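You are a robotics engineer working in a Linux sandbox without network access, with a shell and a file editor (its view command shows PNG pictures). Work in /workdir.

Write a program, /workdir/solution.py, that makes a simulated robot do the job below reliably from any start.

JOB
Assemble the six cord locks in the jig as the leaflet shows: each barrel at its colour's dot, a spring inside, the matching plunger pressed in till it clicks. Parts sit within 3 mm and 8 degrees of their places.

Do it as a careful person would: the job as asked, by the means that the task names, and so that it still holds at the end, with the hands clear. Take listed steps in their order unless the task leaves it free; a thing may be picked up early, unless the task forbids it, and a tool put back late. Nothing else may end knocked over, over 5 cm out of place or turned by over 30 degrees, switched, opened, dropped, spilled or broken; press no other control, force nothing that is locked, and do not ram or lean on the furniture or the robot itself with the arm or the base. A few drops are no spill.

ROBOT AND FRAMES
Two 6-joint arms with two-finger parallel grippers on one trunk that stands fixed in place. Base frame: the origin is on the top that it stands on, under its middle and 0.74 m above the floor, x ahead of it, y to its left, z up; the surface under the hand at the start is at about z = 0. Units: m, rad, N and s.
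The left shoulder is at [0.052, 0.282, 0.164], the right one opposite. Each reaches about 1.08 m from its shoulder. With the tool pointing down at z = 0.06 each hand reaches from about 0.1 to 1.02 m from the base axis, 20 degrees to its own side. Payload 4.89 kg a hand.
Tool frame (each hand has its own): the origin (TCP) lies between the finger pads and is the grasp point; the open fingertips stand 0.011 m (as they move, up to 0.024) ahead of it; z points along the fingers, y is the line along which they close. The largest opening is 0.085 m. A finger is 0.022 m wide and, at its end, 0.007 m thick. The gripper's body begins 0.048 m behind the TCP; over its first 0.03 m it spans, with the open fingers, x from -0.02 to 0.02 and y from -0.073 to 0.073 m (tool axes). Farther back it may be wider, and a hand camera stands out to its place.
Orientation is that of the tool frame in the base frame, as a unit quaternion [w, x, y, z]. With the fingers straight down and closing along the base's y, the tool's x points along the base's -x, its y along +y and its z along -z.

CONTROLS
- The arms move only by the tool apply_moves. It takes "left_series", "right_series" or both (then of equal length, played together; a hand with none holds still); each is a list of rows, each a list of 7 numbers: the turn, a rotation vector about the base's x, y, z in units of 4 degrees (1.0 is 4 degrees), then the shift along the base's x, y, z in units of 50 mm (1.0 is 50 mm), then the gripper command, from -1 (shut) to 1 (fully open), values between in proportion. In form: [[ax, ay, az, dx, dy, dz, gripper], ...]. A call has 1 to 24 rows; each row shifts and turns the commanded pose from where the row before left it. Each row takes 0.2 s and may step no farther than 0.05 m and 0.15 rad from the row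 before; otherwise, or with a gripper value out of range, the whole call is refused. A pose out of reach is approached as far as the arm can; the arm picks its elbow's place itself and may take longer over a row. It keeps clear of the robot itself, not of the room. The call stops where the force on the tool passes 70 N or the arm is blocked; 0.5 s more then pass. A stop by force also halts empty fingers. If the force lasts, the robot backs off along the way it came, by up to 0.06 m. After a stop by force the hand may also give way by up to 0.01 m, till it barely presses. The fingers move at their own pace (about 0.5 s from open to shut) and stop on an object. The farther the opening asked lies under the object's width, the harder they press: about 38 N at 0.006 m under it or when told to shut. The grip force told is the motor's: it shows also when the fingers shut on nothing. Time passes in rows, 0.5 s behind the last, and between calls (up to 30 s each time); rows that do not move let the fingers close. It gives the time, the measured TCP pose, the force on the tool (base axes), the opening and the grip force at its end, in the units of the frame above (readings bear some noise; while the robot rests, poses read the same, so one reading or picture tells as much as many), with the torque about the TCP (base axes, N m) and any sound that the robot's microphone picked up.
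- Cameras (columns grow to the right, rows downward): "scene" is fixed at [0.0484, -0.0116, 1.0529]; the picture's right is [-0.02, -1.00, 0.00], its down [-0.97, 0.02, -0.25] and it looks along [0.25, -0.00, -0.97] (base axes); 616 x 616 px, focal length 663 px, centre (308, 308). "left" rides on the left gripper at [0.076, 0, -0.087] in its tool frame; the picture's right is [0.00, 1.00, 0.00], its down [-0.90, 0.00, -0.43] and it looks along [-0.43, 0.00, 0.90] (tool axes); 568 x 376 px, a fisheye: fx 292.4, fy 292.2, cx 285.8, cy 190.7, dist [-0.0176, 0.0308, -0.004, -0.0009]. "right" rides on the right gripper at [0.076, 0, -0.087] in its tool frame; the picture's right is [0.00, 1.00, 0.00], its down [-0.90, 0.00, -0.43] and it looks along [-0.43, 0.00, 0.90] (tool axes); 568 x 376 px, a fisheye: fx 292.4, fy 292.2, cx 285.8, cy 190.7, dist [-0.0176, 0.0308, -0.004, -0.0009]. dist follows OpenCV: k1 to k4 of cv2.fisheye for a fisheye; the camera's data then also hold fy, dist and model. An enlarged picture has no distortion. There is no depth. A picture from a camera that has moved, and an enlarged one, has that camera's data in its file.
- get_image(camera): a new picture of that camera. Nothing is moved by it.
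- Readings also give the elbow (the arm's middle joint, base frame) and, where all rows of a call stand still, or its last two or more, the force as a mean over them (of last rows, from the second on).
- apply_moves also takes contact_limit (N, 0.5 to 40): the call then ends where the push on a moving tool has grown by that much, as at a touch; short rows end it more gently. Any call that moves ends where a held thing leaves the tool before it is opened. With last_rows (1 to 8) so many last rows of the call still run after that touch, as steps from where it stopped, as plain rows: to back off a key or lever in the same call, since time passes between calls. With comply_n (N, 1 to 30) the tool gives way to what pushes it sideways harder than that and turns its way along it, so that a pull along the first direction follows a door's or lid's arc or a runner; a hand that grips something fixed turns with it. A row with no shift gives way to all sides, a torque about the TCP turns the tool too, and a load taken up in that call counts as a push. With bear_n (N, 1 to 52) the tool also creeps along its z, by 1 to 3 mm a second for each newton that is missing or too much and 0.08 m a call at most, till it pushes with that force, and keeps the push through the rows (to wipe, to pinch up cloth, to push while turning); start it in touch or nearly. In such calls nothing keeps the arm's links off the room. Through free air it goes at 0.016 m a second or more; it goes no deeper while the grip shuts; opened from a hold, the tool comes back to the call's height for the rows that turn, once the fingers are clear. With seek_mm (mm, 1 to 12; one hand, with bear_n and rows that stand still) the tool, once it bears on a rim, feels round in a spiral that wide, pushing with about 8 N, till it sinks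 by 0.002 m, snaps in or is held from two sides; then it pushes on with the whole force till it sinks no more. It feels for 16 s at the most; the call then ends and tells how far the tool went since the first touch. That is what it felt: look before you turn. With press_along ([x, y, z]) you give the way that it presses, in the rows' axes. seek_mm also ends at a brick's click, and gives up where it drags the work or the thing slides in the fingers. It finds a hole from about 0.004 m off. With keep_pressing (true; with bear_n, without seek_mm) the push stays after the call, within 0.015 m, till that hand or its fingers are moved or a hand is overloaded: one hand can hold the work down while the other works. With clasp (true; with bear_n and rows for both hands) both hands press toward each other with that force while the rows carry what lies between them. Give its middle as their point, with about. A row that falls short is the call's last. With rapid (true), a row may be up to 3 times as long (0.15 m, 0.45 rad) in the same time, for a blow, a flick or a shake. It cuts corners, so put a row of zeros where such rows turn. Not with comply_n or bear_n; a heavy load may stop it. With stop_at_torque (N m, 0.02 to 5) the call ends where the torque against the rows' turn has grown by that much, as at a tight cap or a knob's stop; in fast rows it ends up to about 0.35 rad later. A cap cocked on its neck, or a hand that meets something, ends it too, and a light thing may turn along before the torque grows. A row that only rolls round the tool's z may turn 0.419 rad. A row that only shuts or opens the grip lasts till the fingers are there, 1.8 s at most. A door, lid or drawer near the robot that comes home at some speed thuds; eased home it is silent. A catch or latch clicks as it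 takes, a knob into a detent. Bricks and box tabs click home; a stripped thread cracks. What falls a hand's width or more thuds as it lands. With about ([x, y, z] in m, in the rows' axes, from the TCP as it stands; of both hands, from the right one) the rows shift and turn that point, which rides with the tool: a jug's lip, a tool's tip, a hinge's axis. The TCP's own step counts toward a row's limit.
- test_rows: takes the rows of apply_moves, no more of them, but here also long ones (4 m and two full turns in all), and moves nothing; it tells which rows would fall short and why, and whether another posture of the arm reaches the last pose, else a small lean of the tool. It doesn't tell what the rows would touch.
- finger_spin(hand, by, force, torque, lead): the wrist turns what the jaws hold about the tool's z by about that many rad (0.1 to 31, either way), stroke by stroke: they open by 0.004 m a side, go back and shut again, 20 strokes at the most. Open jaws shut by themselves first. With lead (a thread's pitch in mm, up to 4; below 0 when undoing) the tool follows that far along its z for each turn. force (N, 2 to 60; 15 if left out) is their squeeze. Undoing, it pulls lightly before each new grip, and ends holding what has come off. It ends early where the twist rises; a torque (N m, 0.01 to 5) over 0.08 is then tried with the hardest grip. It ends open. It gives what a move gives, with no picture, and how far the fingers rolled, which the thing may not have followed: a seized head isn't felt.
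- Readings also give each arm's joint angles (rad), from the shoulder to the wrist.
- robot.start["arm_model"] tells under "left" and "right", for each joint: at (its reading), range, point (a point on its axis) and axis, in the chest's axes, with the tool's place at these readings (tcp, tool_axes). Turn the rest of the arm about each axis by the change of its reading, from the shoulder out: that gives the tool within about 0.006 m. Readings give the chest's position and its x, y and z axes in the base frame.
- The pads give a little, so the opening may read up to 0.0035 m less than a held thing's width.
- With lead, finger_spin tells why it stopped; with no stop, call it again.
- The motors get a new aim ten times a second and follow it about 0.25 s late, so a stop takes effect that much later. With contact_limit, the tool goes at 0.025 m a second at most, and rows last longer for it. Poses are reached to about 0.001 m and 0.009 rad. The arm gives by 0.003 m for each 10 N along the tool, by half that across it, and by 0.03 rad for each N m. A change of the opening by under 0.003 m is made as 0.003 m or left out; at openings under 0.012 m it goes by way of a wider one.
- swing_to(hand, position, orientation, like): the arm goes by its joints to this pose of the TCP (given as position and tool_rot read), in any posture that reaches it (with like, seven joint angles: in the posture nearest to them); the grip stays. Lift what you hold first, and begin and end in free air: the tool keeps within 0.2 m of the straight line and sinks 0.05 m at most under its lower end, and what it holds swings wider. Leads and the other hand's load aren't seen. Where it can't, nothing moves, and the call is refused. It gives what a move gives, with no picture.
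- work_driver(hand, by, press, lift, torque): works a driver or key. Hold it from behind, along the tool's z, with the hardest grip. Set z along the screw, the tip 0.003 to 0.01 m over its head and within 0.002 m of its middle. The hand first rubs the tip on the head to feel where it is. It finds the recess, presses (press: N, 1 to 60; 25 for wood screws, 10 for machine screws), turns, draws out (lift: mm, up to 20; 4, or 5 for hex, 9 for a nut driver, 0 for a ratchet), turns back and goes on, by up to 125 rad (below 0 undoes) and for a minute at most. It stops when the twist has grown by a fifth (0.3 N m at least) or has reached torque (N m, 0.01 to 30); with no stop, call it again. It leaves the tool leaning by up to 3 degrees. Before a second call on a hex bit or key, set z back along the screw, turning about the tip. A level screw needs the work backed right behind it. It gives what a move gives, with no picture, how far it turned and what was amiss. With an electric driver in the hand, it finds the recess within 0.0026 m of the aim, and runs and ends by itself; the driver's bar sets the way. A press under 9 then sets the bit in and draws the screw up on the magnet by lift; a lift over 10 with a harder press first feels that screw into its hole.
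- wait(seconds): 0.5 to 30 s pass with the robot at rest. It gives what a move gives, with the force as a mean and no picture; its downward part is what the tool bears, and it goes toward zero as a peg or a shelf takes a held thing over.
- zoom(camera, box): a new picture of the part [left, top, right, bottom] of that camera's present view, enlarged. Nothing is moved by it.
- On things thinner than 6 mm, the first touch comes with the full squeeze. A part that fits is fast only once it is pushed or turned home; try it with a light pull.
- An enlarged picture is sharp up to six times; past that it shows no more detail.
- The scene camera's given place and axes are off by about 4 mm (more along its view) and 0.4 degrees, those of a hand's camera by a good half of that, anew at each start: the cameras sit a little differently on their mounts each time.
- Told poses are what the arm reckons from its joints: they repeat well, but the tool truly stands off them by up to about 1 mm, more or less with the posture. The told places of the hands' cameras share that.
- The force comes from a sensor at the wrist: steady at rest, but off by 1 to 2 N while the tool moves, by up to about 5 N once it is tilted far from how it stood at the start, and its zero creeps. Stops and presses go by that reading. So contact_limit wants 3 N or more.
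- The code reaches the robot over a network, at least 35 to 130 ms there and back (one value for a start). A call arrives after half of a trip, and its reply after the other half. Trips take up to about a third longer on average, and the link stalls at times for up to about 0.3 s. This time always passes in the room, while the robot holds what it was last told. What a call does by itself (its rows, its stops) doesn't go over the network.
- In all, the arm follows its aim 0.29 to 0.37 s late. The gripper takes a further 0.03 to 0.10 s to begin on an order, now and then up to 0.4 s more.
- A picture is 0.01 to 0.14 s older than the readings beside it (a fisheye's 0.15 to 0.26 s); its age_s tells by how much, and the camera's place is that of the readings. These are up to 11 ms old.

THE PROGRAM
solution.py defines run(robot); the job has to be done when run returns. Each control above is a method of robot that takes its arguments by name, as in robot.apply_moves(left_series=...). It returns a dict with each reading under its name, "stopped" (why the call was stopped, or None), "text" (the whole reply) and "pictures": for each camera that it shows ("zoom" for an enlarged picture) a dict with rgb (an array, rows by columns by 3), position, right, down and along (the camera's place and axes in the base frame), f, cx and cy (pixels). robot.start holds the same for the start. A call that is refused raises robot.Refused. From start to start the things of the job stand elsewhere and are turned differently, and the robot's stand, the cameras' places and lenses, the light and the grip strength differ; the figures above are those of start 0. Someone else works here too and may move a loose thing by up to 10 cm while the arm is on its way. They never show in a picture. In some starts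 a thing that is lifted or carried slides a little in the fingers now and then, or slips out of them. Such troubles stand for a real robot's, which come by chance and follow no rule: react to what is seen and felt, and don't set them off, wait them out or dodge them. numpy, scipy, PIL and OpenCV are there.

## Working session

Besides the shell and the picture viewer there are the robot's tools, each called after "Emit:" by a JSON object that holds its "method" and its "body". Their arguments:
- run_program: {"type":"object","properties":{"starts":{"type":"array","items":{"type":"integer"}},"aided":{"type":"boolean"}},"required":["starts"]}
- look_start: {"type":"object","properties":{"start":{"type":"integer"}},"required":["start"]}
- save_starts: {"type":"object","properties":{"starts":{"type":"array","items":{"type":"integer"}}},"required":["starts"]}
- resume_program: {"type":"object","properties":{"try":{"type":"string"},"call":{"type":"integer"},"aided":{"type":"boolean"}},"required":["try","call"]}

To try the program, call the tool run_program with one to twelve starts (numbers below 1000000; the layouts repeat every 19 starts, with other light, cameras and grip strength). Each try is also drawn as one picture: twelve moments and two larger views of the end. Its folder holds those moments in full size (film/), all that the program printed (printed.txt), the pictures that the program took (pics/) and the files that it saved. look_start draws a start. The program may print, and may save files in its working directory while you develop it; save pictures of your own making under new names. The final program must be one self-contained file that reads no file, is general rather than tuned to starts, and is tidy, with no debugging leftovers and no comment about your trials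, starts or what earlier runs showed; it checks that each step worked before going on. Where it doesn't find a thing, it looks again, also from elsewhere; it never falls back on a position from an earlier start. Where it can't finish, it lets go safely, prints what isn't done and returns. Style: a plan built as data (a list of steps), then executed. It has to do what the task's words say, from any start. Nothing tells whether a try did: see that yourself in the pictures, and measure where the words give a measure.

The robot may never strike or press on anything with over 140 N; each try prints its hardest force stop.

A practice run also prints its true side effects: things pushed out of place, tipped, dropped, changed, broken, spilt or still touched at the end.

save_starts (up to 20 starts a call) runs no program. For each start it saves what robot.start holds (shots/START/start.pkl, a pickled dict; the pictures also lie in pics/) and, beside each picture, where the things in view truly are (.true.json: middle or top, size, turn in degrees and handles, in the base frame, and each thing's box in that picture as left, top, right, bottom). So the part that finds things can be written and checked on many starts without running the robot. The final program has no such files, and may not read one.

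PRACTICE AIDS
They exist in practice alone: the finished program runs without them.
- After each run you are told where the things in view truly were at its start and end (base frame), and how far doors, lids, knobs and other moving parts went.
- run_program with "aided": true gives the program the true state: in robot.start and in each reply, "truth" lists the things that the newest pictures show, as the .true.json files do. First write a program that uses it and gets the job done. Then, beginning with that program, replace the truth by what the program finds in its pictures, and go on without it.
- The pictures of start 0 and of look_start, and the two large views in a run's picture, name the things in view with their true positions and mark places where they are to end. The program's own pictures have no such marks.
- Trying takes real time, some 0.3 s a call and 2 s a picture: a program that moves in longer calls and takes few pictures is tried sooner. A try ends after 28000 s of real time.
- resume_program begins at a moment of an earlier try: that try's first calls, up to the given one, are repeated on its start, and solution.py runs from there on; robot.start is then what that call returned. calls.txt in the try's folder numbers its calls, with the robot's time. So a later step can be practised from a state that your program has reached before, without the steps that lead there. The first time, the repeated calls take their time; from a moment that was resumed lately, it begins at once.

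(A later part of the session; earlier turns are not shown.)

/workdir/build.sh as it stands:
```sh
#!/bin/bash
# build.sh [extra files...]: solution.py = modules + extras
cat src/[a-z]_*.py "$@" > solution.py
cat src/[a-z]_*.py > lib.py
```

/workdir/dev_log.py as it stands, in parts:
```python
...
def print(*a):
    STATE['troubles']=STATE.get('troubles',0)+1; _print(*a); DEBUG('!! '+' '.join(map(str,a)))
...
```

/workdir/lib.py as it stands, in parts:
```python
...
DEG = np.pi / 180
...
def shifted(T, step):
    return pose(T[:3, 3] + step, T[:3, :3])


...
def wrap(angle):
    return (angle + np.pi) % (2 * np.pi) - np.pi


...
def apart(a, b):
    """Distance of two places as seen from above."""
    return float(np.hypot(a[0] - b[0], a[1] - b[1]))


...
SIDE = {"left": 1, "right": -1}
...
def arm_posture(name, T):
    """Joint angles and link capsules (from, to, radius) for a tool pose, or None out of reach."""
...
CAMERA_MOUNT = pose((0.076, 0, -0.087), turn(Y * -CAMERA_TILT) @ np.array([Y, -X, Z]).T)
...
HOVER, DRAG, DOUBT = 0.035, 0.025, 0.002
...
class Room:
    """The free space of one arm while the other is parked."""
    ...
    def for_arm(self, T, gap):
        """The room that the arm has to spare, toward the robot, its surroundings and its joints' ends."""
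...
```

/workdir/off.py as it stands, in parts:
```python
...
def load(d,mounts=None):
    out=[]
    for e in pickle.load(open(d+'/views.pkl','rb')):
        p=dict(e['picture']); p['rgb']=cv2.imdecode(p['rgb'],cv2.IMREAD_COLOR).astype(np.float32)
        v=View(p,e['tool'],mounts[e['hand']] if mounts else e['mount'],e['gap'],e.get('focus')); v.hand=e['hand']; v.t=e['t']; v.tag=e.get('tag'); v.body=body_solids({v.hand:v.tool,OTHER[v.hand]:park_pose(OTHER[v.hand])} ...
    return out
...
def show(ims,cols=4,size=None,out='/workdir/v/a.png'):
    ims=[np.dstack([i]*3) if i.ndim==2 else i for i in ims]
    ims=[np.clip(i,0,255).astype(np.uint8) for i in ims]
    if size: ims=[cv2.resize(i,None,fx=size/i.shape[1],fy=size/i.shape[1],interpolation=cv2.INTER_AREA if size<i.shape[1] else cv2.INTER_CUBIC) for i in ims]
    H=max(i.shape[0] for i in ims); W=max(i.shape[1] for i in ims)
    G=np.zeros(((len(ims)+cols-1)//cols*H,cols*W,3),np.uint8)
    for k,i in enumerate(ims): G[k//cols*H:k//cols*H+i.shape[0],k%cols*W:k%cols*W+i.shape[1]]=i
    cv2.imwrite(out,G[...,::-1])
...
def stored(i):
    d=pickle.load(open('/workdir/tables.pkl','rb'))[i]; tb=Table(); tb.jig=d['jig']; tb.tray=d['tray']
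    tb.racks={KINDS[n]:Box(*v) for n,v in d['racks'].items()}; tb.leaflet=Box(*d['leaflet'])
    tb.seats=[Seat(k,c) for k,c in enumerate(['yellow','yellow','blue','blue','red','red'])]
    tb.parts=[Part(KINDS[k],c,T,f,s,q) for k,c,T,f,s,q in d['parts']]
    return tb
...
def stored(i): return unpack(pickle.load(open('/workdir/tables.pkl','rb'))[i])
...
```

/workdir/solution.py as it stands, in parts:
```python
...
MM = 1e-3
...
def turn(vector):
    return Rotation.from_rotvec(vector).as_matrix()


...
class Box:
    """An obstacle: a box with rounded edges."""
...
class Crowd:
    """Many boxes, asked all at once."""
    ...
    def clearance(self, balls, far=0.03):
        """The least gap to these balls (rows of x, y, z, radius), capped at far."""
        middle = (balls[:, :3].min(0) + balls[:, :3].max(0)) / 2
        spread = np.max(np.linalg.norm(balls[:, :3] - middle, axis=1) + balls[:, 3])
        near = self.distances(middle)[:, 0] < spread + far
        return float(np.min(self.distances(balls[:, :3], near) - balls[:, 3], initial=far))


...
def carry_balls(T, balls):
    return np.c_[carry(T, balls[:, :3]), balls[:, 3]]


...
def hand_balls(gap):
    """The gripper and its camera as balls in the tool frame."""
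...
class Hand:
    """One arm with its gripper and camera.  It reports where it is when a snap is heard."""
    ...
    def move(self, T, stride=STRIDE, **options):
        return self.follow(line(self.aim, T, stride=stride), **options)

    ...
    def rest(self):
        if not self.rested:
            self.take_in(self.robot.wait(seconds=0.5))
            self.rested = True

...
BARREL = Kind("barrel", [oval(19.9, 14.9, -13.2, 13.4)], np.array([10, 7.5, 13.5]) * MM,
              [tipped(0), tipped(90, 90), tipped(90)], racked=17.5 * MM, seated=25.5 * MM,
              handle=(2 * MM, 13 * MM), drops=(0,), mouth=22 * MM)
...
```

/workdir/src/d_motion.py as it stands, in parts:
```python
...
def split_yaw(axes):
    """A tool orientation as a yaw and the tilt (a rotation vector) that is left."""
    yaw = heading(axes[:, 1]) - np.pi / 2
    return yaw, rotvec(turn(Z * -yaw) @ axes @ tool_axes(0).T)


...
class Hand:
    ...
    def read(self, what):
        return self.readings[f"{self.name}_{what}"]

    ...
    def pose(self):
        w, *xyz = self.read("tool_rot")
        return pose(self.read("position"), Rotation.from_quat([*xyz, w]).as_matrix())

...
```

Emit:
{"method": "run_program", "body": {"starts": [262,266,264,261,249,250,251,253,255,258,259,265]}}

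```text
start 262: the program ran to its end; ended at 926 s after 684 calls; force stops 0; side effects: none; picture: runs/053_start262/film.png
truly, at the start (base frame, m): red barrel middle [0.396, 0.375, 0.018], turned -87.0 degrees; small spring middle [0.156, 0.174, 0.008], turned 178.0 degrees; red barrel middle [0.355, 0.424, 0.018], turned -109.0 degrees; small spring middle [0.136, 0.009, 0.008], turned -89.0 degrees; blue barrel middle [0.348, 0.334, 0.018], turned -92.0 degrees; small spring middle [0.294, 0.135, 0.008], turned -37.0 degrees; blue barrel middle [0.4, 0.42, 0.018], turned -75.0 degrees; small spring middle [0.14, 0.071, 0.008], turned 54.0 degrees; yellow barrel middle [0.351, 0.379, 0.018], turned -101.0 degrees; small spring middle [0.18, -0.061, 0.008], turned -161.0 degrees; yellow barrel middle [0.393, 0.33, 0.018], turned -84.0 degrees; small spring middle [0.114, 0.061, 0.008], turned 16.0 degrees; red plunger middle [0.259, -0.231, 0.017], turned -98.0 degrees; red plunger middle [0.518, -0.207, 0.007], turned -112.0 degrees; blue plunger middle [0.322, -0.092, 0.008], turned 76.0 degrees; blue plunger middle [0.454, -0.214, 0.007], turned 164.0 degrees
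truly, at the end (base frame, m): red barrel middle [0.345, 0.182, 0.026], turned 88.0 degrees; red barrel middle [0.345, 0.137, 0.026], turned 89.0 degrees; blue barrel middle [0.345, 0.093, 0.026], turned 90.0 degrees; blue barrel middle [0.345, 0.048, 0.026], turned -92.0 degrees; yellow barrel middle [0.345, -0.043, 0.026], turned 89.0 degrees; yellow barrel middle [0.345, 0.002, 0.026], turned -93.0 degrees; red plunger middle [0.345, 0.137, 0.042], turned -92.0 degrees; red plunger middle [0.345, 0.182, 0.042], turned -91.0 degrees; blue plunger middle [0.345, 0.093, 0.042], turned 87.0 degrees; blue plunger middle [0.345, 0.048, 0.042], turned 88.0 degrees; yellow plunger middle [0.345, -0.043, 0.042], turned -91.0 degrees; yellow plunger middle [0.345, 0.002, 0.042], turned 90.0 degrees
set the plunger in seat 3: the blue plunger cannot be gripped where it lies
All six cord locks are assembled.

start 266: the program ran to its end; ended at 886 s after 649 calls; force stops 0; side effects: none; picture: runs/053_start266/film.png
truly, at the start (base frame, m): red barrel middle [0.256, 0.249, 0.018], turned -50.0 degrees; red barrel middle [0.194, 0.263, 0.018], turned -72.0 degrees; small spring middle [0.127, 0.002, 0.008], turned 114.0 degrees; blue barrel middle [0.242, 0.187, 0.018], turned -55.0 degrees; small spring middle [0.127, -0.085, 0.008], turned 10.0 degrees; blue barrel middle [0.232, 0.287, 0.018], turned -38.0 degrees; small spring middle [0.129, -0.116, 0.008], turned 62.0 degrees; yellow barrel middle [0.218, 0.225, 0.018], turned -64.0 degrees; small spring middle [0.149, -0.192, 0.008], turned -96.0 degrees; yellow barrel middle [0.28, 0.211, 0.018], turned -47.0 degrees; small spring middle [0.252, -0.215, 0.008], turned -161.0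 degrees; red plunger middle [0.234, -0.277, 0.007], turned 139.0 degrees; red plunger middle [0.527, -0.317, 0.007], turned 27.0 degrees; blue plunger middle [0.312, -0.275, 0.017], turned -90.0 degrees; blue plunger middle [0.357, -0.32, 0.017], turned -90.0 degrees; yellow plunger middle [0.243, -0.333, 0.007], turned 93.0 degrees
truly, at the end (base frame, m): red barrel middle [0.345, 0.038, 0.026], turned -90.0 degrees; red barrel middle [0.345, 0.083, 0.026], turned -92.0 degrees; blue barrel middle [0.345, -0.007, 0.026], turned -91.0 degrees; blue barrel middle [0.345, -0.052, 0.026], turned 90.0 degrees; yellow barrel middle [0.345, -0.097, 0.026], turned 94.0 degrees; yellow barrel middle [0.345, -0.142, 0.026], turned -90.0 degrees; red plunger middle [0.345, 0.038, 0.042], turned 90.0 degrees; red plunger middle [0.345, 0.083, 0.042], turned 90.0 degrees; blue plunger middle [0.345, -0.007, 0.042], turned -90.0 degrees; blue plunger middle [0.345, -0.052, 0.042], turned -91.0 degrees; yellow plunger middle [0.345, -0.097, 0.042], turned 93.0 degrees; yellow plunger middle [0.345, -0.142, 0.042], turned 90.0 degrees
set the barrel in seat 4: it is not in the fingers
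All six cord locks are assembled.

start 264: the program ran to its end; ended at 919 s after 629 calls; force stops 0; side effects: none; picture: runs/053_start264/film.png
truly, at the start (base frame, m): red barrel middle [0.267, 0.322, 0.018], turned -82.0 degrees; red barrel middle [0.222, 0.367, 0.018], turned -104.0 degrees; small spring middle [0.129, 0.159, 0.008], turned -42.0 degrees; blue barrel middle [0.222, 0.277, 0.018], turned -87.0 degrees; small spring middle [0.088, 0.028, 0.008], turned -59.0 degrees; blue barrel middle [0.267, 0.367, 0.018], turned -70.0 degrees; small spring middle [0.201, 0.186, 0.008], turned 102.0 degrees; yellow barrel middle [0.222, 0.322, 0.018], turned -96.0 degrees; small spring middle [0.331, 0.032, 0.008], turned 39.0 degrees; yellow barrel middle [0.267, 0.277, 0.018], turned -79.0 degrees; red plunger middle [0.202, -0.321, 0.017], turned -63.0 degrees; red plunger middle [0.262, -0.341, 0.017], turned -63.0 degrees; blue plunger middle [0.183, -0.126, 0.007], turned 76.0 degrees; blue plunger middle [0.242, -0.301, 0.017], turned -63.0 degrees; yellow plunger middle [0.222, -0.361, 0.017], turned -63.0 degrees; yellow plunger middle [0.394, -0.167, 0.007], turned 161.0 degrees
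truly, at the end (base frame, m): red barrel middle [0.295, 0.133, 0.026], turned -89.0 degrees; red barrel middle [0.295, 0.087, 0.026], turned 90.0 degrees; blue barrel middle [0.295, -0.003, 0.026], turned 90.0 degrees; blue barrel middle [0.295, 0.043, 0.026], turned 93.0 degrees; yellow barrel middle [0.295, -0.093, 0.026], turned 90.0 degrees; yellow barrel middle [0.295, -0.047, 0.026], turned -86.0 degrees; red plunger middle [0.295, 0.133, 0.042], turned 90.0 degrees; red plunger middle [0.295, 0.087, 0.042], turned -89.0 degrees; blue plunger middle [0.295, 0.043, 0.042], turned 93.0 degrees; blue plunger middle [0.295, -0.003, 0.042], turned -89.0 degrees; yellow plunger middle [0.295, -0.093, 0.042], turned 90.0 degrees; yellow plunger middle [0.295, -0.047, 0.042], turned 92.0 degrees
set the plunger in seat 5: the fingers met something 6 mm too early
All six cord locks are assembled.

start 261: the program ran to its end; ended at 1609 s after 1054 calls; force stops 0; side effects: none; picture: runs/053_start261/film.png
truly, at the start (base frame, m): red barrel middle [0.25, 0.383, 0.018], turned -106.0 degrees; small spring middle [0.212, 0.179, 0.017], turned -89.0 degrees; red barrel middle [0.228, 0.443, 0.018], turned -128.0 degrees; small spring middle [0.114, 0.213, 0.008], turned 38.0 degrees; blue barrel middle [0.191, 0.361, 0.018], turned -111.0 degrees; small spring middle [0.148, -0.016, 0.008], turned -90.0 degrees; blue barrel middle [0.269, 0.424, 0.018], turned -94.0 degrees; small spring middle [0.119, 0.055, 0.008], turned 112.0 degrees; yellow barrel middle [0.209, 0.402, 0.018], turned -120.0 degrees; small spring middle [0.167, 0.062, 0.008], turned -49.0 degrees; yellow barrel middle [0.231, 0.342, 0.018], turned -103.0 degrees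; small spring middle [0.109, -0.012, 0.008], turned 70.0 degrees; red plunger middle [0.108, -0.125, 0.007], turned 129.0 degrees; red plunger middle [0.307, -0.265, 0.017], turned -90.0 degrees; blue plunger middle [0.239, -0.073, 0.007], turned 131.0 degrees; blue plunger middle [0.394, -0.069, 0.007], turned 145.0 degrees
truly, at the end (base frame, m): red barrel middle [0.295, 0.182, 0.026], turned -92.0 degrees; red barrel middle [0.295, 0.137, 0.026], turned 87.0 degrees; blue barrel middle [0.191, 0.361, 0.018], turned -111.0 degrees; blue barrel middle [0.295, 0.048, 0.026], turned -94.0 degrees; yellow barrel middle [0.295, 0.003, 0.026], turned 93.0 degrees; yellow barrel middle [0.295, -0.043, 0.026], turned -91.0 degrees; red plunger middle [0.295, 0.182, 0.042], turned -91.0 degrees; red plunger middle [0.295, 0.137, 0.042], turned -90.0 degrees; blue plunger middle [0.239, -0.073, 0.007], turned 131.0 degrees; blue plunger middle [0.295, 0.048, 0.042], turned 89.0 degrees; yellow plunger middle [0.295, 0.003, 0.042], turned 92.0 degrees; yellow plunger middle [0.295, -0.043, 0.042], turned -90.0 degrees
set the barrel in seat 4: the fingers met something 7 mm too early
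set the barrel in seat 4: the fingers met something 5 mm too early
set the barrel in seat 4: the fingers met something 7 mm too early
set the barrel in seat 4: the fingers met something 8 mm too early
set the barrel in seat 4: the fingers met something 5 mm too early
set the barrel in seat 4: the fingers met something 7 mm too early
set the barrel in seat 4: the fingers met something 8 mm too early
set the barrel in seat 4: the fingers met something 4 mm too early
set the barrel in seat 4: the fingers met something 16 mm too early
set the barrel in seat 4: the fingers met something 14 mm too early
set the barrel in seat 4: the fingers met something 7 mm too early
set the barrel in seat 4: the fingers met something 9 mm too early
set the barrel in seat 4: the fingers met something 4 mm too early
set the barrel in seat 4: the fingers met something 6 mm too early
set the barrel in seat 4: the fingers met something 10 mm too early
set the barrel in seat 4: the fingers met something 9 mm too early
set the barrel in seat 5: the red barrel is no longer there
set the barrel in seat 5: the red barrel cannot be gripped where it lies
set the plunger in seat 3: the fingers met something 2 mm too early
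set the plunger in seat 6: it does not sit in its seat
Not done: set the barrel in seat 4; straighten the barrel in seat 4; set the spring in seat 4; set the plunger in seat 4; straighten the plunger in seat 4; press the plunger in seat 4; check the lock in seat 4

start 249: the program ran to its end; ended at 859 s after 612 calls; force stops 0; side effects: none; picture: runs/053_start249/film.png
truly, at the start (base frame, m): red barrel middle [0.258, 0.403, 0.018], turned -110.0 degrees; small spring middle [0.257, 0.276, 0.008], turned -112.0 degrees; red barrel middle [0.239, 0.463, 0.018], turned -132.0 degrees; small spring middle [0.363, 0.147, 0.008], turned 11.0 degrees; blue barrel middle [0.198, 0.384, 0.018], turned -115.0 degrees; blue barrel middle [0.279, 0.442, 0.018], turned -98.0 degrees; small spring middle [0.166, 0.043, 0.008], turned -46.0 degrees; yellow barrel middle [0.218, 0.423, 0.018], turned -124.0 degrees; small spring middle [0.134, -0.012, 0.008], turned -77.0 degrees; yellow barrel middle [0.237, 0.363, 0.018], turned -107.0 degrees; red plunger middle [0.195, -0.185, 0.017], turned -74.0 degrees; red plunger middle [0.406, -0.259, 0.007], turned -113.0 degrees; blue plunger middle [0.182, -0.142, 0.017], turned -74.0 degrees; blue plunger middle [0.344, -0.042, 0.007], turned -109.0 degrees; yellow plunger middle [0.208, -0.228, 0.017], turned -74.0 degrees; yellow plunger middle [0.194, -0.04, 0.007], turned 0.0 degrees
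truly, at the end (base frame, m): red barrel middle [0.295, 0.232, 0.026], turned -90.0 degrees; red barrel middle [0.295, 0.187, 0.026], turned 91.0 degrees; blue barrel middle [0.295, 0.142, 0.026], turned -92.0 degrees; blue barrel middle [0.295, 0.097, 0.026], turned -90.0 degrees; yellow barrel middle [0.295, 0.053, 0.026], turned -91.0 degrees; yellow barrel middle [0.295, 0.008, 0.026], turned -90.0 degrees; red plunger middle [0.295, 0.187, 0.042], turned 89.0 degrees; red plunger middle [0.295, 0.232, 0.042], turned -92.0 degrees; blue plunger middle [0.295, 0.097, 0.042], turned -91.0 degrees; blue plunger middle [0.295, 0.142, 0.042], turned 88.0 degrees; yellow plunger middle [0.295, 0.008, 0.042], turned 92.0 degrees; yellow plunger middle [0.295, 0.053, 0.042], turned 89.0 degrees
set the barrel in seat 4: the blue barrel is no longer there
All six cord locks are assembled.

start 250: the program ran to its end; ended at 828 s after 615 calls; force stops 0; side effects: none; picture: runs/053_start250/film.png
truly, at the start (base frame, m): red barrel middle [0.451, 0.255, 0.018], turned -87.0 degrees; red barrel middle [0.41, 0.304, 0.018], turned -109.0 degrees; blue barrel middle [0.402, 0.214, 0.018], turned -92.0 degrees; small spring middle [0.268, 0.011, 0.017], turned -91.0 degrees; blue barrel middle [0.455, 0.3, 0.018], turned -75.0 degrees; yellow barrel middle [0.406, 0.259, 0.018], turned -101.0 degrees; yellow barrel middle [0.447, 0.21, 0.018], turned -84.0 degrees; red plunger middle [0.155, -0.157, 0.007], turned -9.0 degrees; red plunger middle [0.357, -0.365, 0.017], turned -90.0 degrees; blue plunger middle [0.229, -0.184, 0.007], turned -38.0 degrees; blue plunger middle [0.396, -0.285, 0.007], turned 92.0 degrees; yellow plunger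 middle [0.312, -0.365, 0.017], turned -90.0 degrees; yellow plunger middle [0.401, -0.177, 0.007], turned -9.0 degrees; leaflet middle [0.554, -0.082, 0.133], turned -94.0 degrees; barrel tray middle [0.429, 0.257, 0.006], turned -95.0 degrees; plunger holder middle [0.335, -0.32, 0.008], turned -90.0 degrees
truly, at the end (base frame, m): red barrel middle [0.345, 0.083, 0.026], turned -92.0 degrees; red barrel middle [0.345, 0.038, 0.026], turned 90.0 degrees; blue barrel middle [0.345, -0.052, 0.026], turned 88.0 degrees; blue barrel middle [0.345, -0.007, 0.026], turned -88.0 degrees; yellow barrel middle [0.345, -0.097, 0.026], turned 94.0 degrees; yellow barrel middle [0.345, -0.142, 0.026], turned -90.0 degrees; red plunger middle [0.345, 0.083, 0.042], turned 88.0 degrees; red plunger middle [0.345, 0.038, 0.042], turned -90.0 degrees; blue plunger middle [0.345, -0.007, 0.042], turned 93.0 degrees; blue plunger middle [0.345, -0.052, 0.042], turned 88.0 degrees; yellow plunger middle [0.345, -0.142, 0.042], turned -90.0 degrees; yellow plunger middle [0.345, -0.097, 0.042], turned 92.0 degrees
All six cord locks are assembled.

start 251: the program ran to its end; ended at 947 s after 677 calls; force stops 0; side effects: none; picture: runs/053_start251/film.png
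truly, at the start (base frame, m): red barrel middle [0.318, 0.35, 0.018], turned -70.0 degrees; small spring middle [0.178, 0.148, 0.008], turned 68.0 degrees; red barrel middle [0.264, 0.385, 0.018], turned -92.0 degrees; small spring middle [0.193, 0.066, 0.008], turned -178.0 degrees; blue barrel middle [0.283, 0.297, 0.018], turned -75.0 degrees; small spring middle [0.153, 0.073, 0.008], turned -117.0 degrees; blue barrel middle [0.308, 0.394, 0.018], turned -58.0 degrees; small spring middle [0.169, -0.008, 0.008], turned 81.0 degrees; yellow barrel middle [0.273, 0.341, 0.018], turned -84.0 degrees; small spring middle [0.297, 0.03, 0.008], turned 2.0 degrees; yellow barrel middle [0.327, 0.306, 0.018], turned -67.0 degrees; small spring middle [0.197, -0.001, 0.008], turned 176.0 degrees; red plunger middle [0.213, -0.11, 0.007], turned -105.0 degrees; red plunger middle [0.393, -0.297, 0.007], turned -46.0 degrees; blue plunger middle [0.312, -0.175, 0.017], turned -90.0 degrees; blue plunger middle [0.357, -0.22, 0.017], turned -90.0 degrees
truly, at the end (base frame, m): red barrel middle [0.345, 0.182, 0.026], turned -89.0 degrees; red barrel middle [0.345, 0.137, 0.026], turned -94.0 degrees; blue barrel middle [0.345, 0.093, 0.026], turned 90.0 degrees; blue barrel middle [0.345, 0.048, 0.026], turned 90.0 degrees; yellow barrel middle [0.345, 0.003, 0.026], turned -90.0 degrees; yellow barrel middle [0.345, -0.042, 0.026], turned 92.0 degrees; red plunger middle [0.345, 0.137, 0.042], turned 90.0 degrees; red plunger middle [0.345, 0.182, 0.042], turned 89.0 degrees; blue plunger middle [0.345, 0.093, 0.042], turned -90.0 degrees; blue plunger middle [0.345, 0.048, 0.042], turned -90.0 degrees; yellow plunger middle [0.345, -0.042, 0.042], turned 93.0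 degrees; yellow plunger middle [0.345, 0.003, 0.042], turned -90.0 degrees
All six cord locks are assembled.

start 253: the program ran to its end; ended at 887 s after 650 calls; force stops 0; side effects: none; picture: runs/053_start253/film.png
truly, at the start (base frame, m): red barrel middle [0.331, 0.316, 0.018], turned -88.0 degrees; red barrel middle [0.291, 0.366, 0.018], turned -110.0 degrees; small spring middle [0.189, 0.169, 0.008], turned -7.0 degrees; blue barrel middle [0.282, 0.277, 0.018], turned -93.0 degrees; small spring middle [0.142, 0.027, 0.008], turned -97.0 degrees; blue barrel middle [0.336, 0.361, 0.018], turned -76.0 degrees; small spring middle [0.132, -0.059, 0.008], turned 30.0 degrees; yellow barrel middle [0.286, 0.321, 0.018], turned -102.0 degrees; yellow barrel middle [0.326, 0.272, 0.018], turned -85.0 degrees; red plunger middle [0.094, -0.198, 0.007], turned 111.0 degrees; red plunger middle [0.448, -0.335, 0.007], turned -72.0 degrees; blue plunger middle [0.221, -0.17, 0.007], turned 152.0 degrees; blue plunger middle [0.307, -0.27, 0.017], turned -90.0 degrees; yellow plunger middle [0.164, -0.215, 0.007], turned -3.0 degrees; yellow plunger middle [0.32, -0.161, 0.007], turned 37.0 degrees; leaflet middle [0.514, -0.02, 0.133], turned -100.0 degrees
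truly, at the end (base frame, m): red barrel middle [0.295, 0.088, 0.026], turned 90.0 degrees; small spring middle [0.295, 0.043, 0.022], turned -145.0 degrees; red barrel middle [0.295, 0.132, 0.026], turned 87.0 degrees; blue barrel middle [0.295, 0.043, 0.026], turned 88.0 degrees; blue barrel middle [0.295, -0.002, 0.026], turned -90.0 degrees; yellow barrel middle [0.295, -0.047, 0.026], turned 89.0 degrees; yellow barrel middle [0.295, -0.092, 0.026], turned -92.0 degrees; red plunger middle [0.295, 0.088, 0.042], turned 91.0 degrees; red plunger middle [0.295, 0.132, 0.042], turned -90.0 degrees; blue plunger middle [0.295, 0.043, 0.042], turned 88.0 degrees; blue plunger middle [0.295, -0.002, 0.042], turned -89.0 degrees; yellow plunger middle [0.295, -0.092, 0.042], turned 89.0 degrees; yellow plunger middle [0.295, -0.047, 0.042], turned 88.0 degrees
set the barrel in seat 2: it is not in the fingers
All six cord locks are assembled.

start 255: the program ran to its end; ended at 893 s after 614 calls; force stops 0; side effects: none; picture: runs/053_start255/film.png
truly, at the start (base frame, m): red barrel middle [0.259, 0.365, 0.018], turned -67.0 degrees; small spring middle [0.282, 0.228, 0.008], turned 127.0 degrees; red barrel middle [0.204, 0.397, 0.018], turned -89.0 degrees; small spring middle [0.207, 0.217, 0.008], turned -28.0 degrees; blue barrel middle [0.227, 0.31, 0.018], turned -72.0 degrees; small spring middle [0.188, 0.143, 0.008], turned -85.0 degrees; blue barrel middle [0.248, 0.408, 0.018], turned -55.0 degrees; small spring middle [0.188, 0.08, 0.008], turned 18.0 degrees; yellow barrel middle [0.215, 0.353, 0.018], turned -81.0 degrees; small spring middle [0.287, -0.068, 0.008], turned 158.0 degrees; yellow barrel middle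 [0.27, 0.321, 0.018], turned -64.0 degrees; small spring middle [0.256, -0.064, 0.008], turned 168.0 degrees; red plunger middle [0.312, -0.22, 0.017], turned -90.0 degrees; red plunger middle [0.484, -0.287, 0.007], turned -172.0 degrees; blue plunger middle [0.174, -0.069, 0.007], turned 167.0 degrees; blue plunger middle [0.413, -0.231, 0.007], turned -44.0 degrees
truly, at the end (base frame, m): red barrel middle [0.345, 0.137, 0.026], turned 89.0 degrees; red barrel middle [0.345, 0.182, 0.026], turned 93.0 degrees; blue barrel middle [0.345, 0.092, 0.026], turned -92.0 degrees; blue barrel middle [0.345, 0.048, 0.026], turned -92.0 degrees; yellow barrel middle [0.345, -0.042, 0.026], turned 93.0 degrees; yellow barrel middle [0.345, 0.003, 0.026], turned 88.0 degrees; red plunger middle [0.345, 0.137, 0.042], turned -90.0 degrees; red plunger middle [0.345, 0.182, 0.042], turned 91.0 degrees; blue plunger middle [0.345, 0.048, 0.042], turned 90.0 degrees; blue plunger middle [0.345, 0.092, 0.042], turned -94.0 degrees; yellow plunger middle [0.345, -0.042, 0.042], turned 90.0 degrees; yellow plunger middle [0.345, 0.003, 0.042], turned 90.0 degrees
All six cord locks are assembled.

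start 258: the program ran to its end; ended at 859 s after 636 calls; force stops 0; side effects: none; picture: runs/053_start258/film.png
truly, at the start (base frame, m): red barrel middle [0.251, 0.304, 0.018], turned -94.0 degrees; small spring middle [0.245, 0.06, 0.008], turned 66.0 degrees; red barrel middle [0.216, 0.357, 0.018], turned -116.0 degrees; small spring middle [0.233, 0.006, 0.008], turned 78.0 degrees; blue barrel middle [0.198, 0.269, 0.018], turned -99.0 degrees; blue barrel middle [0.26, 0.348, 0.018], turned -82.0 degrees; small spring middle [0.142, 0.009, 0.008], turned -172.0 degrees; yellow barrel middle [0.207, 0.313, 0.018], turned -108.0 degrees; small spring middle [0.228, -0.15, 0.008], turned 53.0 degrees; yellow barrel middle [0.242, 0.26, 0.018], turned -91.0 degrees; small spring middle [0.128, -0.038, 0.008], turned -65.0 degrees; red plunger middle [0.173, -0.261, 0.017], turned -90.0 degrees; red plunger middle [0.247, -0.382, 0.007], turned 28.0 degrees; blue plunger middle [0.286, -0.268, 0.007], turned -88.0 degrees; blue plunger middle [0.218, -0.261, 0.017], turned -90.0 degrees; yellow plunger middle [0.173, -0.306, 0.017], turned -90.0 degrees
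truly, at the end (base frame, m): red barrel middle [0.295, 0.083, 0.026], turned -94.0 degrees; red barrel middle [0.295, 0.038, 0.026], turned 90.0 degrees; blue barrel middle [0.295, -0.007, 0.026], turned -86.0 degrees; blue barrel middle [0.295, -0.052, 0.026], turned -91.0 degrees; yellow barrel middle [0.295, -0.142, 0.026], turned 88.0 degrees; yellow barrel middle [0.295, -0.098, 0.026], turned -93.0 degrees; red plunger middle [0.295, 0.038, 0.042], turned -91.0 degrees; red plunger middle [0.295, 0.083, 0.042], turned 89.0 degrees; blue plunger middle [0.295, -0.007, 0.042], turned 91.0 degrees; blue plunger middle [0.295, -0.052, 0.042], turned -91.0 degrees; yellow plunger middle [0.295, -0.142, 0.042], turned -91.0 degrees; yellow plunger middle [0.295, -0.098, 0.042], turned -91.0 degrees
All six cord locks are assembled.

start 259: the program ran to its end; ended at 922 s after 649 calls; force stops 0; side effects: none; picture: runs/053_start259/film.png
truly, at the start (base frame, m): red barrel middle [0.267, 0.324, 0.018], turned -83.0 degrees; small spring middle [0.177, 0.158, 0.008], turned 32.0 degrees; red barrel middle [0.223, 0.37, 0.018], turned -105.0 degrees; small spring middle [0.183, 0.089, 0.008], turned 138.0 degrees; blue barrel middle [0.222, 0.28, 0.018], turned -88.0 degrees; blue barrel middle [0.268, 0.369, 0.018], turned -71.0 degrees; small spring middle [0.188, -0.009, 0.008], turned 12.0 degrees; yellow barrel middle [0.222, 0.325, 0.018], turned -97.0 degrees; small spring middle [0.152, -0.142, 0.008], turned -60.0 degrees; yellow barrel middle [0.267, 0.279, 0.018], turned -80.0 degrees; small spring middle [0.278, -0.022, 0.008], turned 164.0 degrees; red plunger middle [0.117, -0.243, 0.017], turned -119.0 degrees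; red plunger middle [0.325, -0.398, 0.007], turned 164.0 degrees; blue plunger middle [0.311, -0.063, 0.007], turned 112.0 degrees; blue plunger middle [0.251, -0.321, 0.007], turned -151.0 degrees; yellow plunger middle [0.095, -0.283, 0.017], turned -119.0 degrees
truly, at the end (base frame, m): red barrel middle [0.245, 0.088, 0.026], turned -90.0 degrees; red barrel middle [0.245, 0.132, 0.026], turned 91.0 degrees; blue barrel middle [0.245, -0.002, 0.026], turned 90.0 degrees; blue barrel middle [0.245, 0.043, 0.026], turned -92.0 degrees; yellow barrel middle [0.245, -0.093, 0.026], turned 90.0 degrees; yellow barrel middle [0.245, -0.048, 0.026], turned -92.0 degrees; red plunger middle [0.245, 0.088, 0.042], turned 91.0 degrees; red plunger middle [0.245, 0.132, 0.042], turned -90.0 degrees; blue plunger middle [0.245, 0.043, 0.042], turned -90.0 degrees; blue plunger middle [0.245, -0.002, 0.042], turned 90.0 degrees; yellow plunger middle [0.245, -0.093, 0.042], turned -90.0 degrees; yellow plunger middle [0.245, -0.048, 0.042], turned 88.0 degrees
All six cord locks are assembled.

start 265: the program ran to its end; ended at 950 s after 671 calls; force stops 0; side effects: none; picture: runs/053_start265/film.png
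truly, at the start (base frame, m): red barrel middle [0.281, 0.386, 0.018], turned -117.0 degrees; small spring middle [0.192, 0.14, 0.008], turned 113.0 degrees; red barrel middle [0.27, 0.449, 0.018], turned -139.0 degrees; small spring middle [0.227, 0.169, 0.008], turned 161.0 degrees; blue barrel middle [0.219, 0.375, 0.018], turned -122.0 degrees; small spring middle [0.167, 0.043, 0.008], turned -64.0 degrees; blue barrel middle [0.307, 0.423, 0.018], turned -105.0 degrees; small spring middle [0.18, 0.096, 0.008], turned -140.0 degrees; yellow barrel middle [0.244, 0.412, 0.018], turned -131.0 degrees; small spring middle [0.262, -0.028, 0.017], turned -87.0 degrees; yellow barrel middle [0.256, 0.349, 0.018], turned -114.0 degrees; small spring middle [0.206, -0.068, 0.008], turned -160.0 degrees; red plunger middle [0.312, -0.22, 0.017], turned -90.0 degrees; red plunger middle [0.457, -0.249, 0.007], turned 100.0 degrees; blue plunger middle [0.225, -0.149, 0.007], turned -132.0 degrees; blue plunger middle [0.398, -0.153, 0.007], turned -179.0 degrees
truly, at the end (base frame, m): red barrel middle [0.345, 0.137, 0.026], turned -89.0 degrees; red barrel middle [0.345, 0.182, 0.026], turned 89.0 degrees; blue barrel middle [0.345, 0.093, 0.026], turned 92.0 degrees; blue barrel middle [0.345, 0.048, 0.026], turned 92.0 degrees; yellow barrel middle [0.345, 0.003, 0.026], turned -92.0 degrees; yellow barrel middle [0.345, -0.042, 0.026], turned -88.0 degrees; red plunger middle [0.345, 0.137, 0.042], turned -91.0 degrees; red plunger middle [0.345, 0.182, 0.042], turned 89.0 degrees; blue plunger middle [0.345, 0.093, 0.042], turned 93.0 degrees; blue plunger middle [0.345, 0.048, 0.042], turned 91.0 degrees; yellow plunger middle [0.345, -0.042, 0.042],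 turned 93.0 degrees; yellow plunger middle [0.345, 0.003, 0.042], turned 90.0 degrees
All six cord locks are assembled.
```

```bash
cd /workdir && python3 - <<'E'
exec(open('off.py').read())
run='runs/053_start261'
calls=[l.split() for l in open(run+'/calls.txt') if l[0].isdigit()]
pics=sorted(glob.glob(run+'/pics/*.json'),key=lambda f:int(f.split('/')[-1].split('_')[0]))
pics=[p for p in pics if not p.split('/')[-1].startswith('000')]
pc=[c for c in calls if c[3] in('zoom','get_image')]
tb=stored(14); ims=[]
for c,p in zip(pc,pics):
    j=json.load(open(p)); n=int(c[0])
    told=Rotation.from_matrix(np.c_[j['right'],j['down'],j['along']]).as_matrix(); axes=told@CAMERA_MOUNT[:3,:3].T
    T=pose(np.array(j['position'])-axes@CAMERA_MOUNT[:3,3],axes)
    if apart(T[:3,3],(.191,.361))<0.02 and T[2,3]<0.075:
        y,t=split_yaw(axes); s=''
        for name in SIDE:
            P=arm_posture(name,shifted(T,-HOVER*Z))
            if P is not None and Room(tb,name).for_arm(T,.03)>0: s+=f" {name} {np.round(P[0],2)} {Room(tb,name).for_arm(shifted(T,-HOVER*Z),.03)*1000:.0f}"
        print(n,p.split('/')[-1][:3],(T[:3,3]*1000).round(),f"{wrap(y)/DEG:.0f}/{t[1]/DEG:.0f}",s); ims.append(cv2.imread(p[:-4]+'png')[...,::-1])
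show(ims[:8],4,size=330)
E
```

```text
178 210 [203. 356.  74.] 160/-55  left [-0.    0.12  2.43  1.63  1.86  2.93] 12 right [ 0.96  0.93  1.19  1.78  0.65 -2.  ] 27
198 232 [203. 356.  75.] -18/40  left [-0.07 -0.12  2.56  1.78  1.82 -0.3 ] 15 right [1.02 0.88 1.19 1.88 0.9  1.27] 20
239 277 [203. 356.  74.] 160/-55  left [-0.    0.12  2.44  1.63  1.86  2.93] 12 right [ 0.96  0.93  1.2   1.79  0.66 -1.99] 27
279 320 [186. 348.  75.] 68/-55  left [ 0.83 -0.05  2.76  2.15  2.4   2.28] 1
298 340 [185. 346.  72.] 70/-55  left [ 0.83 -0.03  2.75  2.13  2.39  2.31] 2
338 383 [202. 356.  74.] 160/-55  left [-0.01  0.12  2.43  1.63  1.86  2.93] 12 right [ 0.96  0.93  1.19  1.77  0.65 -2.  ] 27
399 448 [187. 347.  73.] 69/-55  left [ 0.83 -0.04  2.76  2.15  2.4   2.29] 2
418 468 [204. 356.  74.] 159/-55  left [0.01 0.13 2.43 1.63 1.87 2.93] 12 right [ 0.96  0.92  1.21  1.81  0.65 -1.98] 27
```

View /workdir/v/a.png

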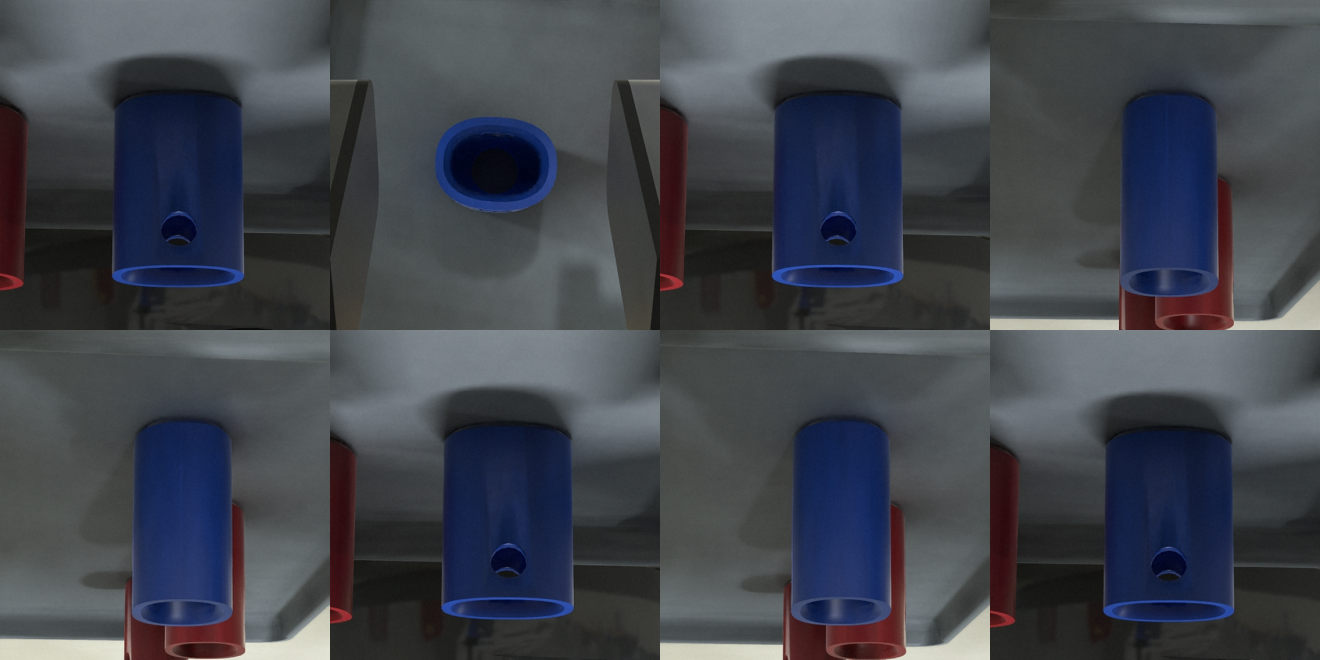

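```bash
cd /workdir && sed -n 178,186p runs/053_start261/calls.txt; ./build.sh && cat >> solution.py <<'E'


def run(robot):
    readings = dict(robot.start)
    name = min(SIDE, key=lambda n: readings[n + "_position"][2])
    hand = Hand(robot, name, readings, print)
    hand.asked = hand.gap
    take = hand.take_in
    def loud(reply):
        print([l for l in reply["text"].split("\n") if l.startswith(name + "_pos") or l.startswith(name + "_force") or l.startswith(name + "_joint") or "stop" in l or "reach" in l or "short" in l])
        return take(reply)
    hand.take_in = loud
    top = hand.pose
    goal = shifted(top, -HOVER * Z)
    print(name, top[:3, 3])
    for limit in (4, 4, 6):
        hand.move(shifted(goal, 0.6 * HOVER * Z))
        hand.move(goal, stride=3 * MM, contact_limit=limit)
        hand.rest()
        print("limit", limit, "short", (hand.pose - goal)[:3, 3] * 1000)
        hand.move(top)
E
```

```text
178 250.1 s zoom
179 251.0 s apply_moves
180 253.0 s apply_moves
181 254.1 s wait
182 254.9 s apply_moves
183 255.8 s apply_moves
184 256.9 s wait
185 259.2 s apply_moves
186 260.3 s wait
```

Emit:
{"method": "resume_program", "body": {"try": "053_start261", "call": 178}}

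```text
start 261: the program crashed; ended at 250 s after 0 calls; force stops 0; side effects: none; picture: runs/054_start261/film.png
truly, at the start (base frame, m): red barrel middle [0.25, 0.383, 0.018], turned -106.0 degrees; small spring middle [0.212, 0.179, 0.017], turned -89.0 degrees; red barrel middle [0.228, 0.443, 0.018], turned -128.0 degrees; small spring middle [0.114, 0.213, 0.008], turned 38.0 degrees; blue barrel middle [0.191, 0.361, 0.018], turned -111.0 degrees; small spring middle [0.148, -0.016, 0.008], turned -90.0 degrees; blue barrel middle [0.269, 0.424, 0.018], turned -94.0 degrees; small spring middle [0.119, 0.055, 0.008], turned 112.0 degrees; yellow barrel middle [0.209, 0.402, 0.018], turned -120.0 degrees; small spring middle [0.167, 0.062, 0.008], turned -49.0 degrees; yellow barrel middle [0.231, 0.342, 0.018], turned -103.0 degrees; small spring middle [0.109, -0.012, 0.008], turned 70.0 degrees; red plunger middle [0.108, -0.125, 0.007], turned 129.0 degrees; red plunger middle [0.307, -0.265, 0.017], turned -90.0 degrees; blue plunger middle [0.239, -0.073, 0.007], turned 131.0 degrees; blue plunger middle [0.394, -0.069, 0.007], turned 145.0 degrees
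truly, at the end (base frame, m): red barrel middle [0.199, 0.394, 0.018], turned -107.0 degrees; red barrel middle [0.228, 0.443, 0.018], turned -128.0 degrees; blue barrel middle [0.191, 0.361, 0.018], turned -111.0 degrees; blue barrel middle [0.295, 0.047, 0.026], turned -90.0 degrees; yellow barrel middle [0.295, 0.003, 0.026], turned 90.0 degrees; yellow barrel middle [0.295, -0.043, 0.026], turned -90.0 degrees; red plunger middle [0.108, -0.125, 0.007], turned 129.0 degrees; red plunger middle [0.307, -0.265, 0.017], turned -90.0 degrees; blue plunger middle [0.239, -0.073, 0.007], turned 131.0 degrees; blue plunger middle [0.394, -0.069, 0.007], turned 145.0 degrees; yellow plunger middle [0.143, -0.161, 0.007], turned 14.0 degrees; yellow plunger middle [0.4, 0.011, 0.007], turned -14.0 degrees; barrel tray middle [0.23, 0.392, 0.006], turned -114.0 degrees; spring holder middle [0.213, 0.089, 0.007], turned -89.0 degrees; leaflet middle [0.542, 0.069, 0.133], turned -92.0 degrees
Traceback (most recent call last):
  File "solution.py", line 2064, in run
    hand = Hand(robot, name, readings, print)
  File "solution.py", line 354, in __init__
    self.lens = robot.start["pictures"][name]
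                ~~~~~~~~~~~~~~~~~~~~~~~^^^^^^
KeyError: 'left'
```

```bash
cd /workdir && cp final_v3.py solution.py && sed -n '/def notice/,$p' src/g_table.py && sed -n '/def obstacles/,/^$/p' src/g_table.py && python3 - <<'E'
exec(open('off.py').read())
run='runs/053_start261'
calls=[l.split() for l in open(run+'/calls.txt') if l[0].isdigit()]
pics=sorted(glob.glob(run+'/pics/*.json'),key=lambda f:int(f.split('/')[-1].split('_')[0]))
pics=[p for p in pics if not p.split('/')[-1].startswith('000')]
pc=[c for c in calls if c[3] in('zoom','get_image')]
red=Crowd([Box(pose((.199,.394,.018),turn(Z*-107*DEG)),tuple(BARREL.half),0.005)])
for c,p in zip(pc,pics):
    j=json.load(open(p)); n=int(c[0])
    told=Rotation.from_matrix(np.c_[j['right'],j['down'],j['along']]).as_matrix(); axes=told@CAMERA_MOUNT[:3,:3].T
    T=pose(np.array(j['position'])-axes@CAMERA_MOUNT[:3,3],axes)
    if apart(T[:3,3],(.191,.361))<0.02 and T[2,3]<0.08:
        print(n,[round(red.clearance(carry_balls(shifted(T,-(HOVER-h*MM)*Z),hand_balls(0.03)))*1000,1) for h in (20,10,5,0)])
E
```

```text
    def notice(self, view):
        """Adds the parts that a view shows to the known ones."""
        for colour in (*COLOURS, "steel"):
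            for part in self.detect(view, colour):
                same = [known for known in self.parts
                        if known.colour == colour and apart(known.place, part.place) < 8 * MM]
                if all(part.quality > known.quality for known in same):
                    self.parts = [known for known in self.parts if known not in same] + [part]
    def obstacles(self, but=None):
        """All that a hand could run into, the table's top included."""
        boxes = [Box(pose((0, 0, -0.5)), np.array([2, 2, 0.5])), *self.racks.values(), *self.tray_boxes()]
        boxes += [self.leaflet] if self.leaflet else []
        boxes += self.jig_boxes() + self.rings() if self.jig is not None else []
        return boxes + [part.box() for part in self.parts + self.seated() if part is not but]

117 [9.2, 1.8, -1.5, -3.7]
137 [9.3, 2.8, -0.0, -1.7]
157 [10.3, 3.7, 0.7, -1.8]
178 [9.3, 2.4, -1.3, -2.6]
198 [8.9, 2.5, -0.1, -2.0]
218 [10.3, 3.6, 0.6, -1.7]
239 [9.6, 2.7, -1.1, -2.8]
259 [9.4, 3.1, 0.6, -1.7]
279 [26.1, 20.6, 18.1, 16.2]
298 [27.0, 21.7, 19.8, 18.7]
317 [9.3, 2.7, -0.8, -3.3]
338 [9.5, 2.5, -1.3, -2.9]
358 [9.1, 2.5, -0.7, -1.8]
378 [8.5, 2.1, -0.9, -4.0]
399 [26.1, 20.6, 18.3, 16.8]
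418 [9.1, 2.4, -1.1, -2.2]
```

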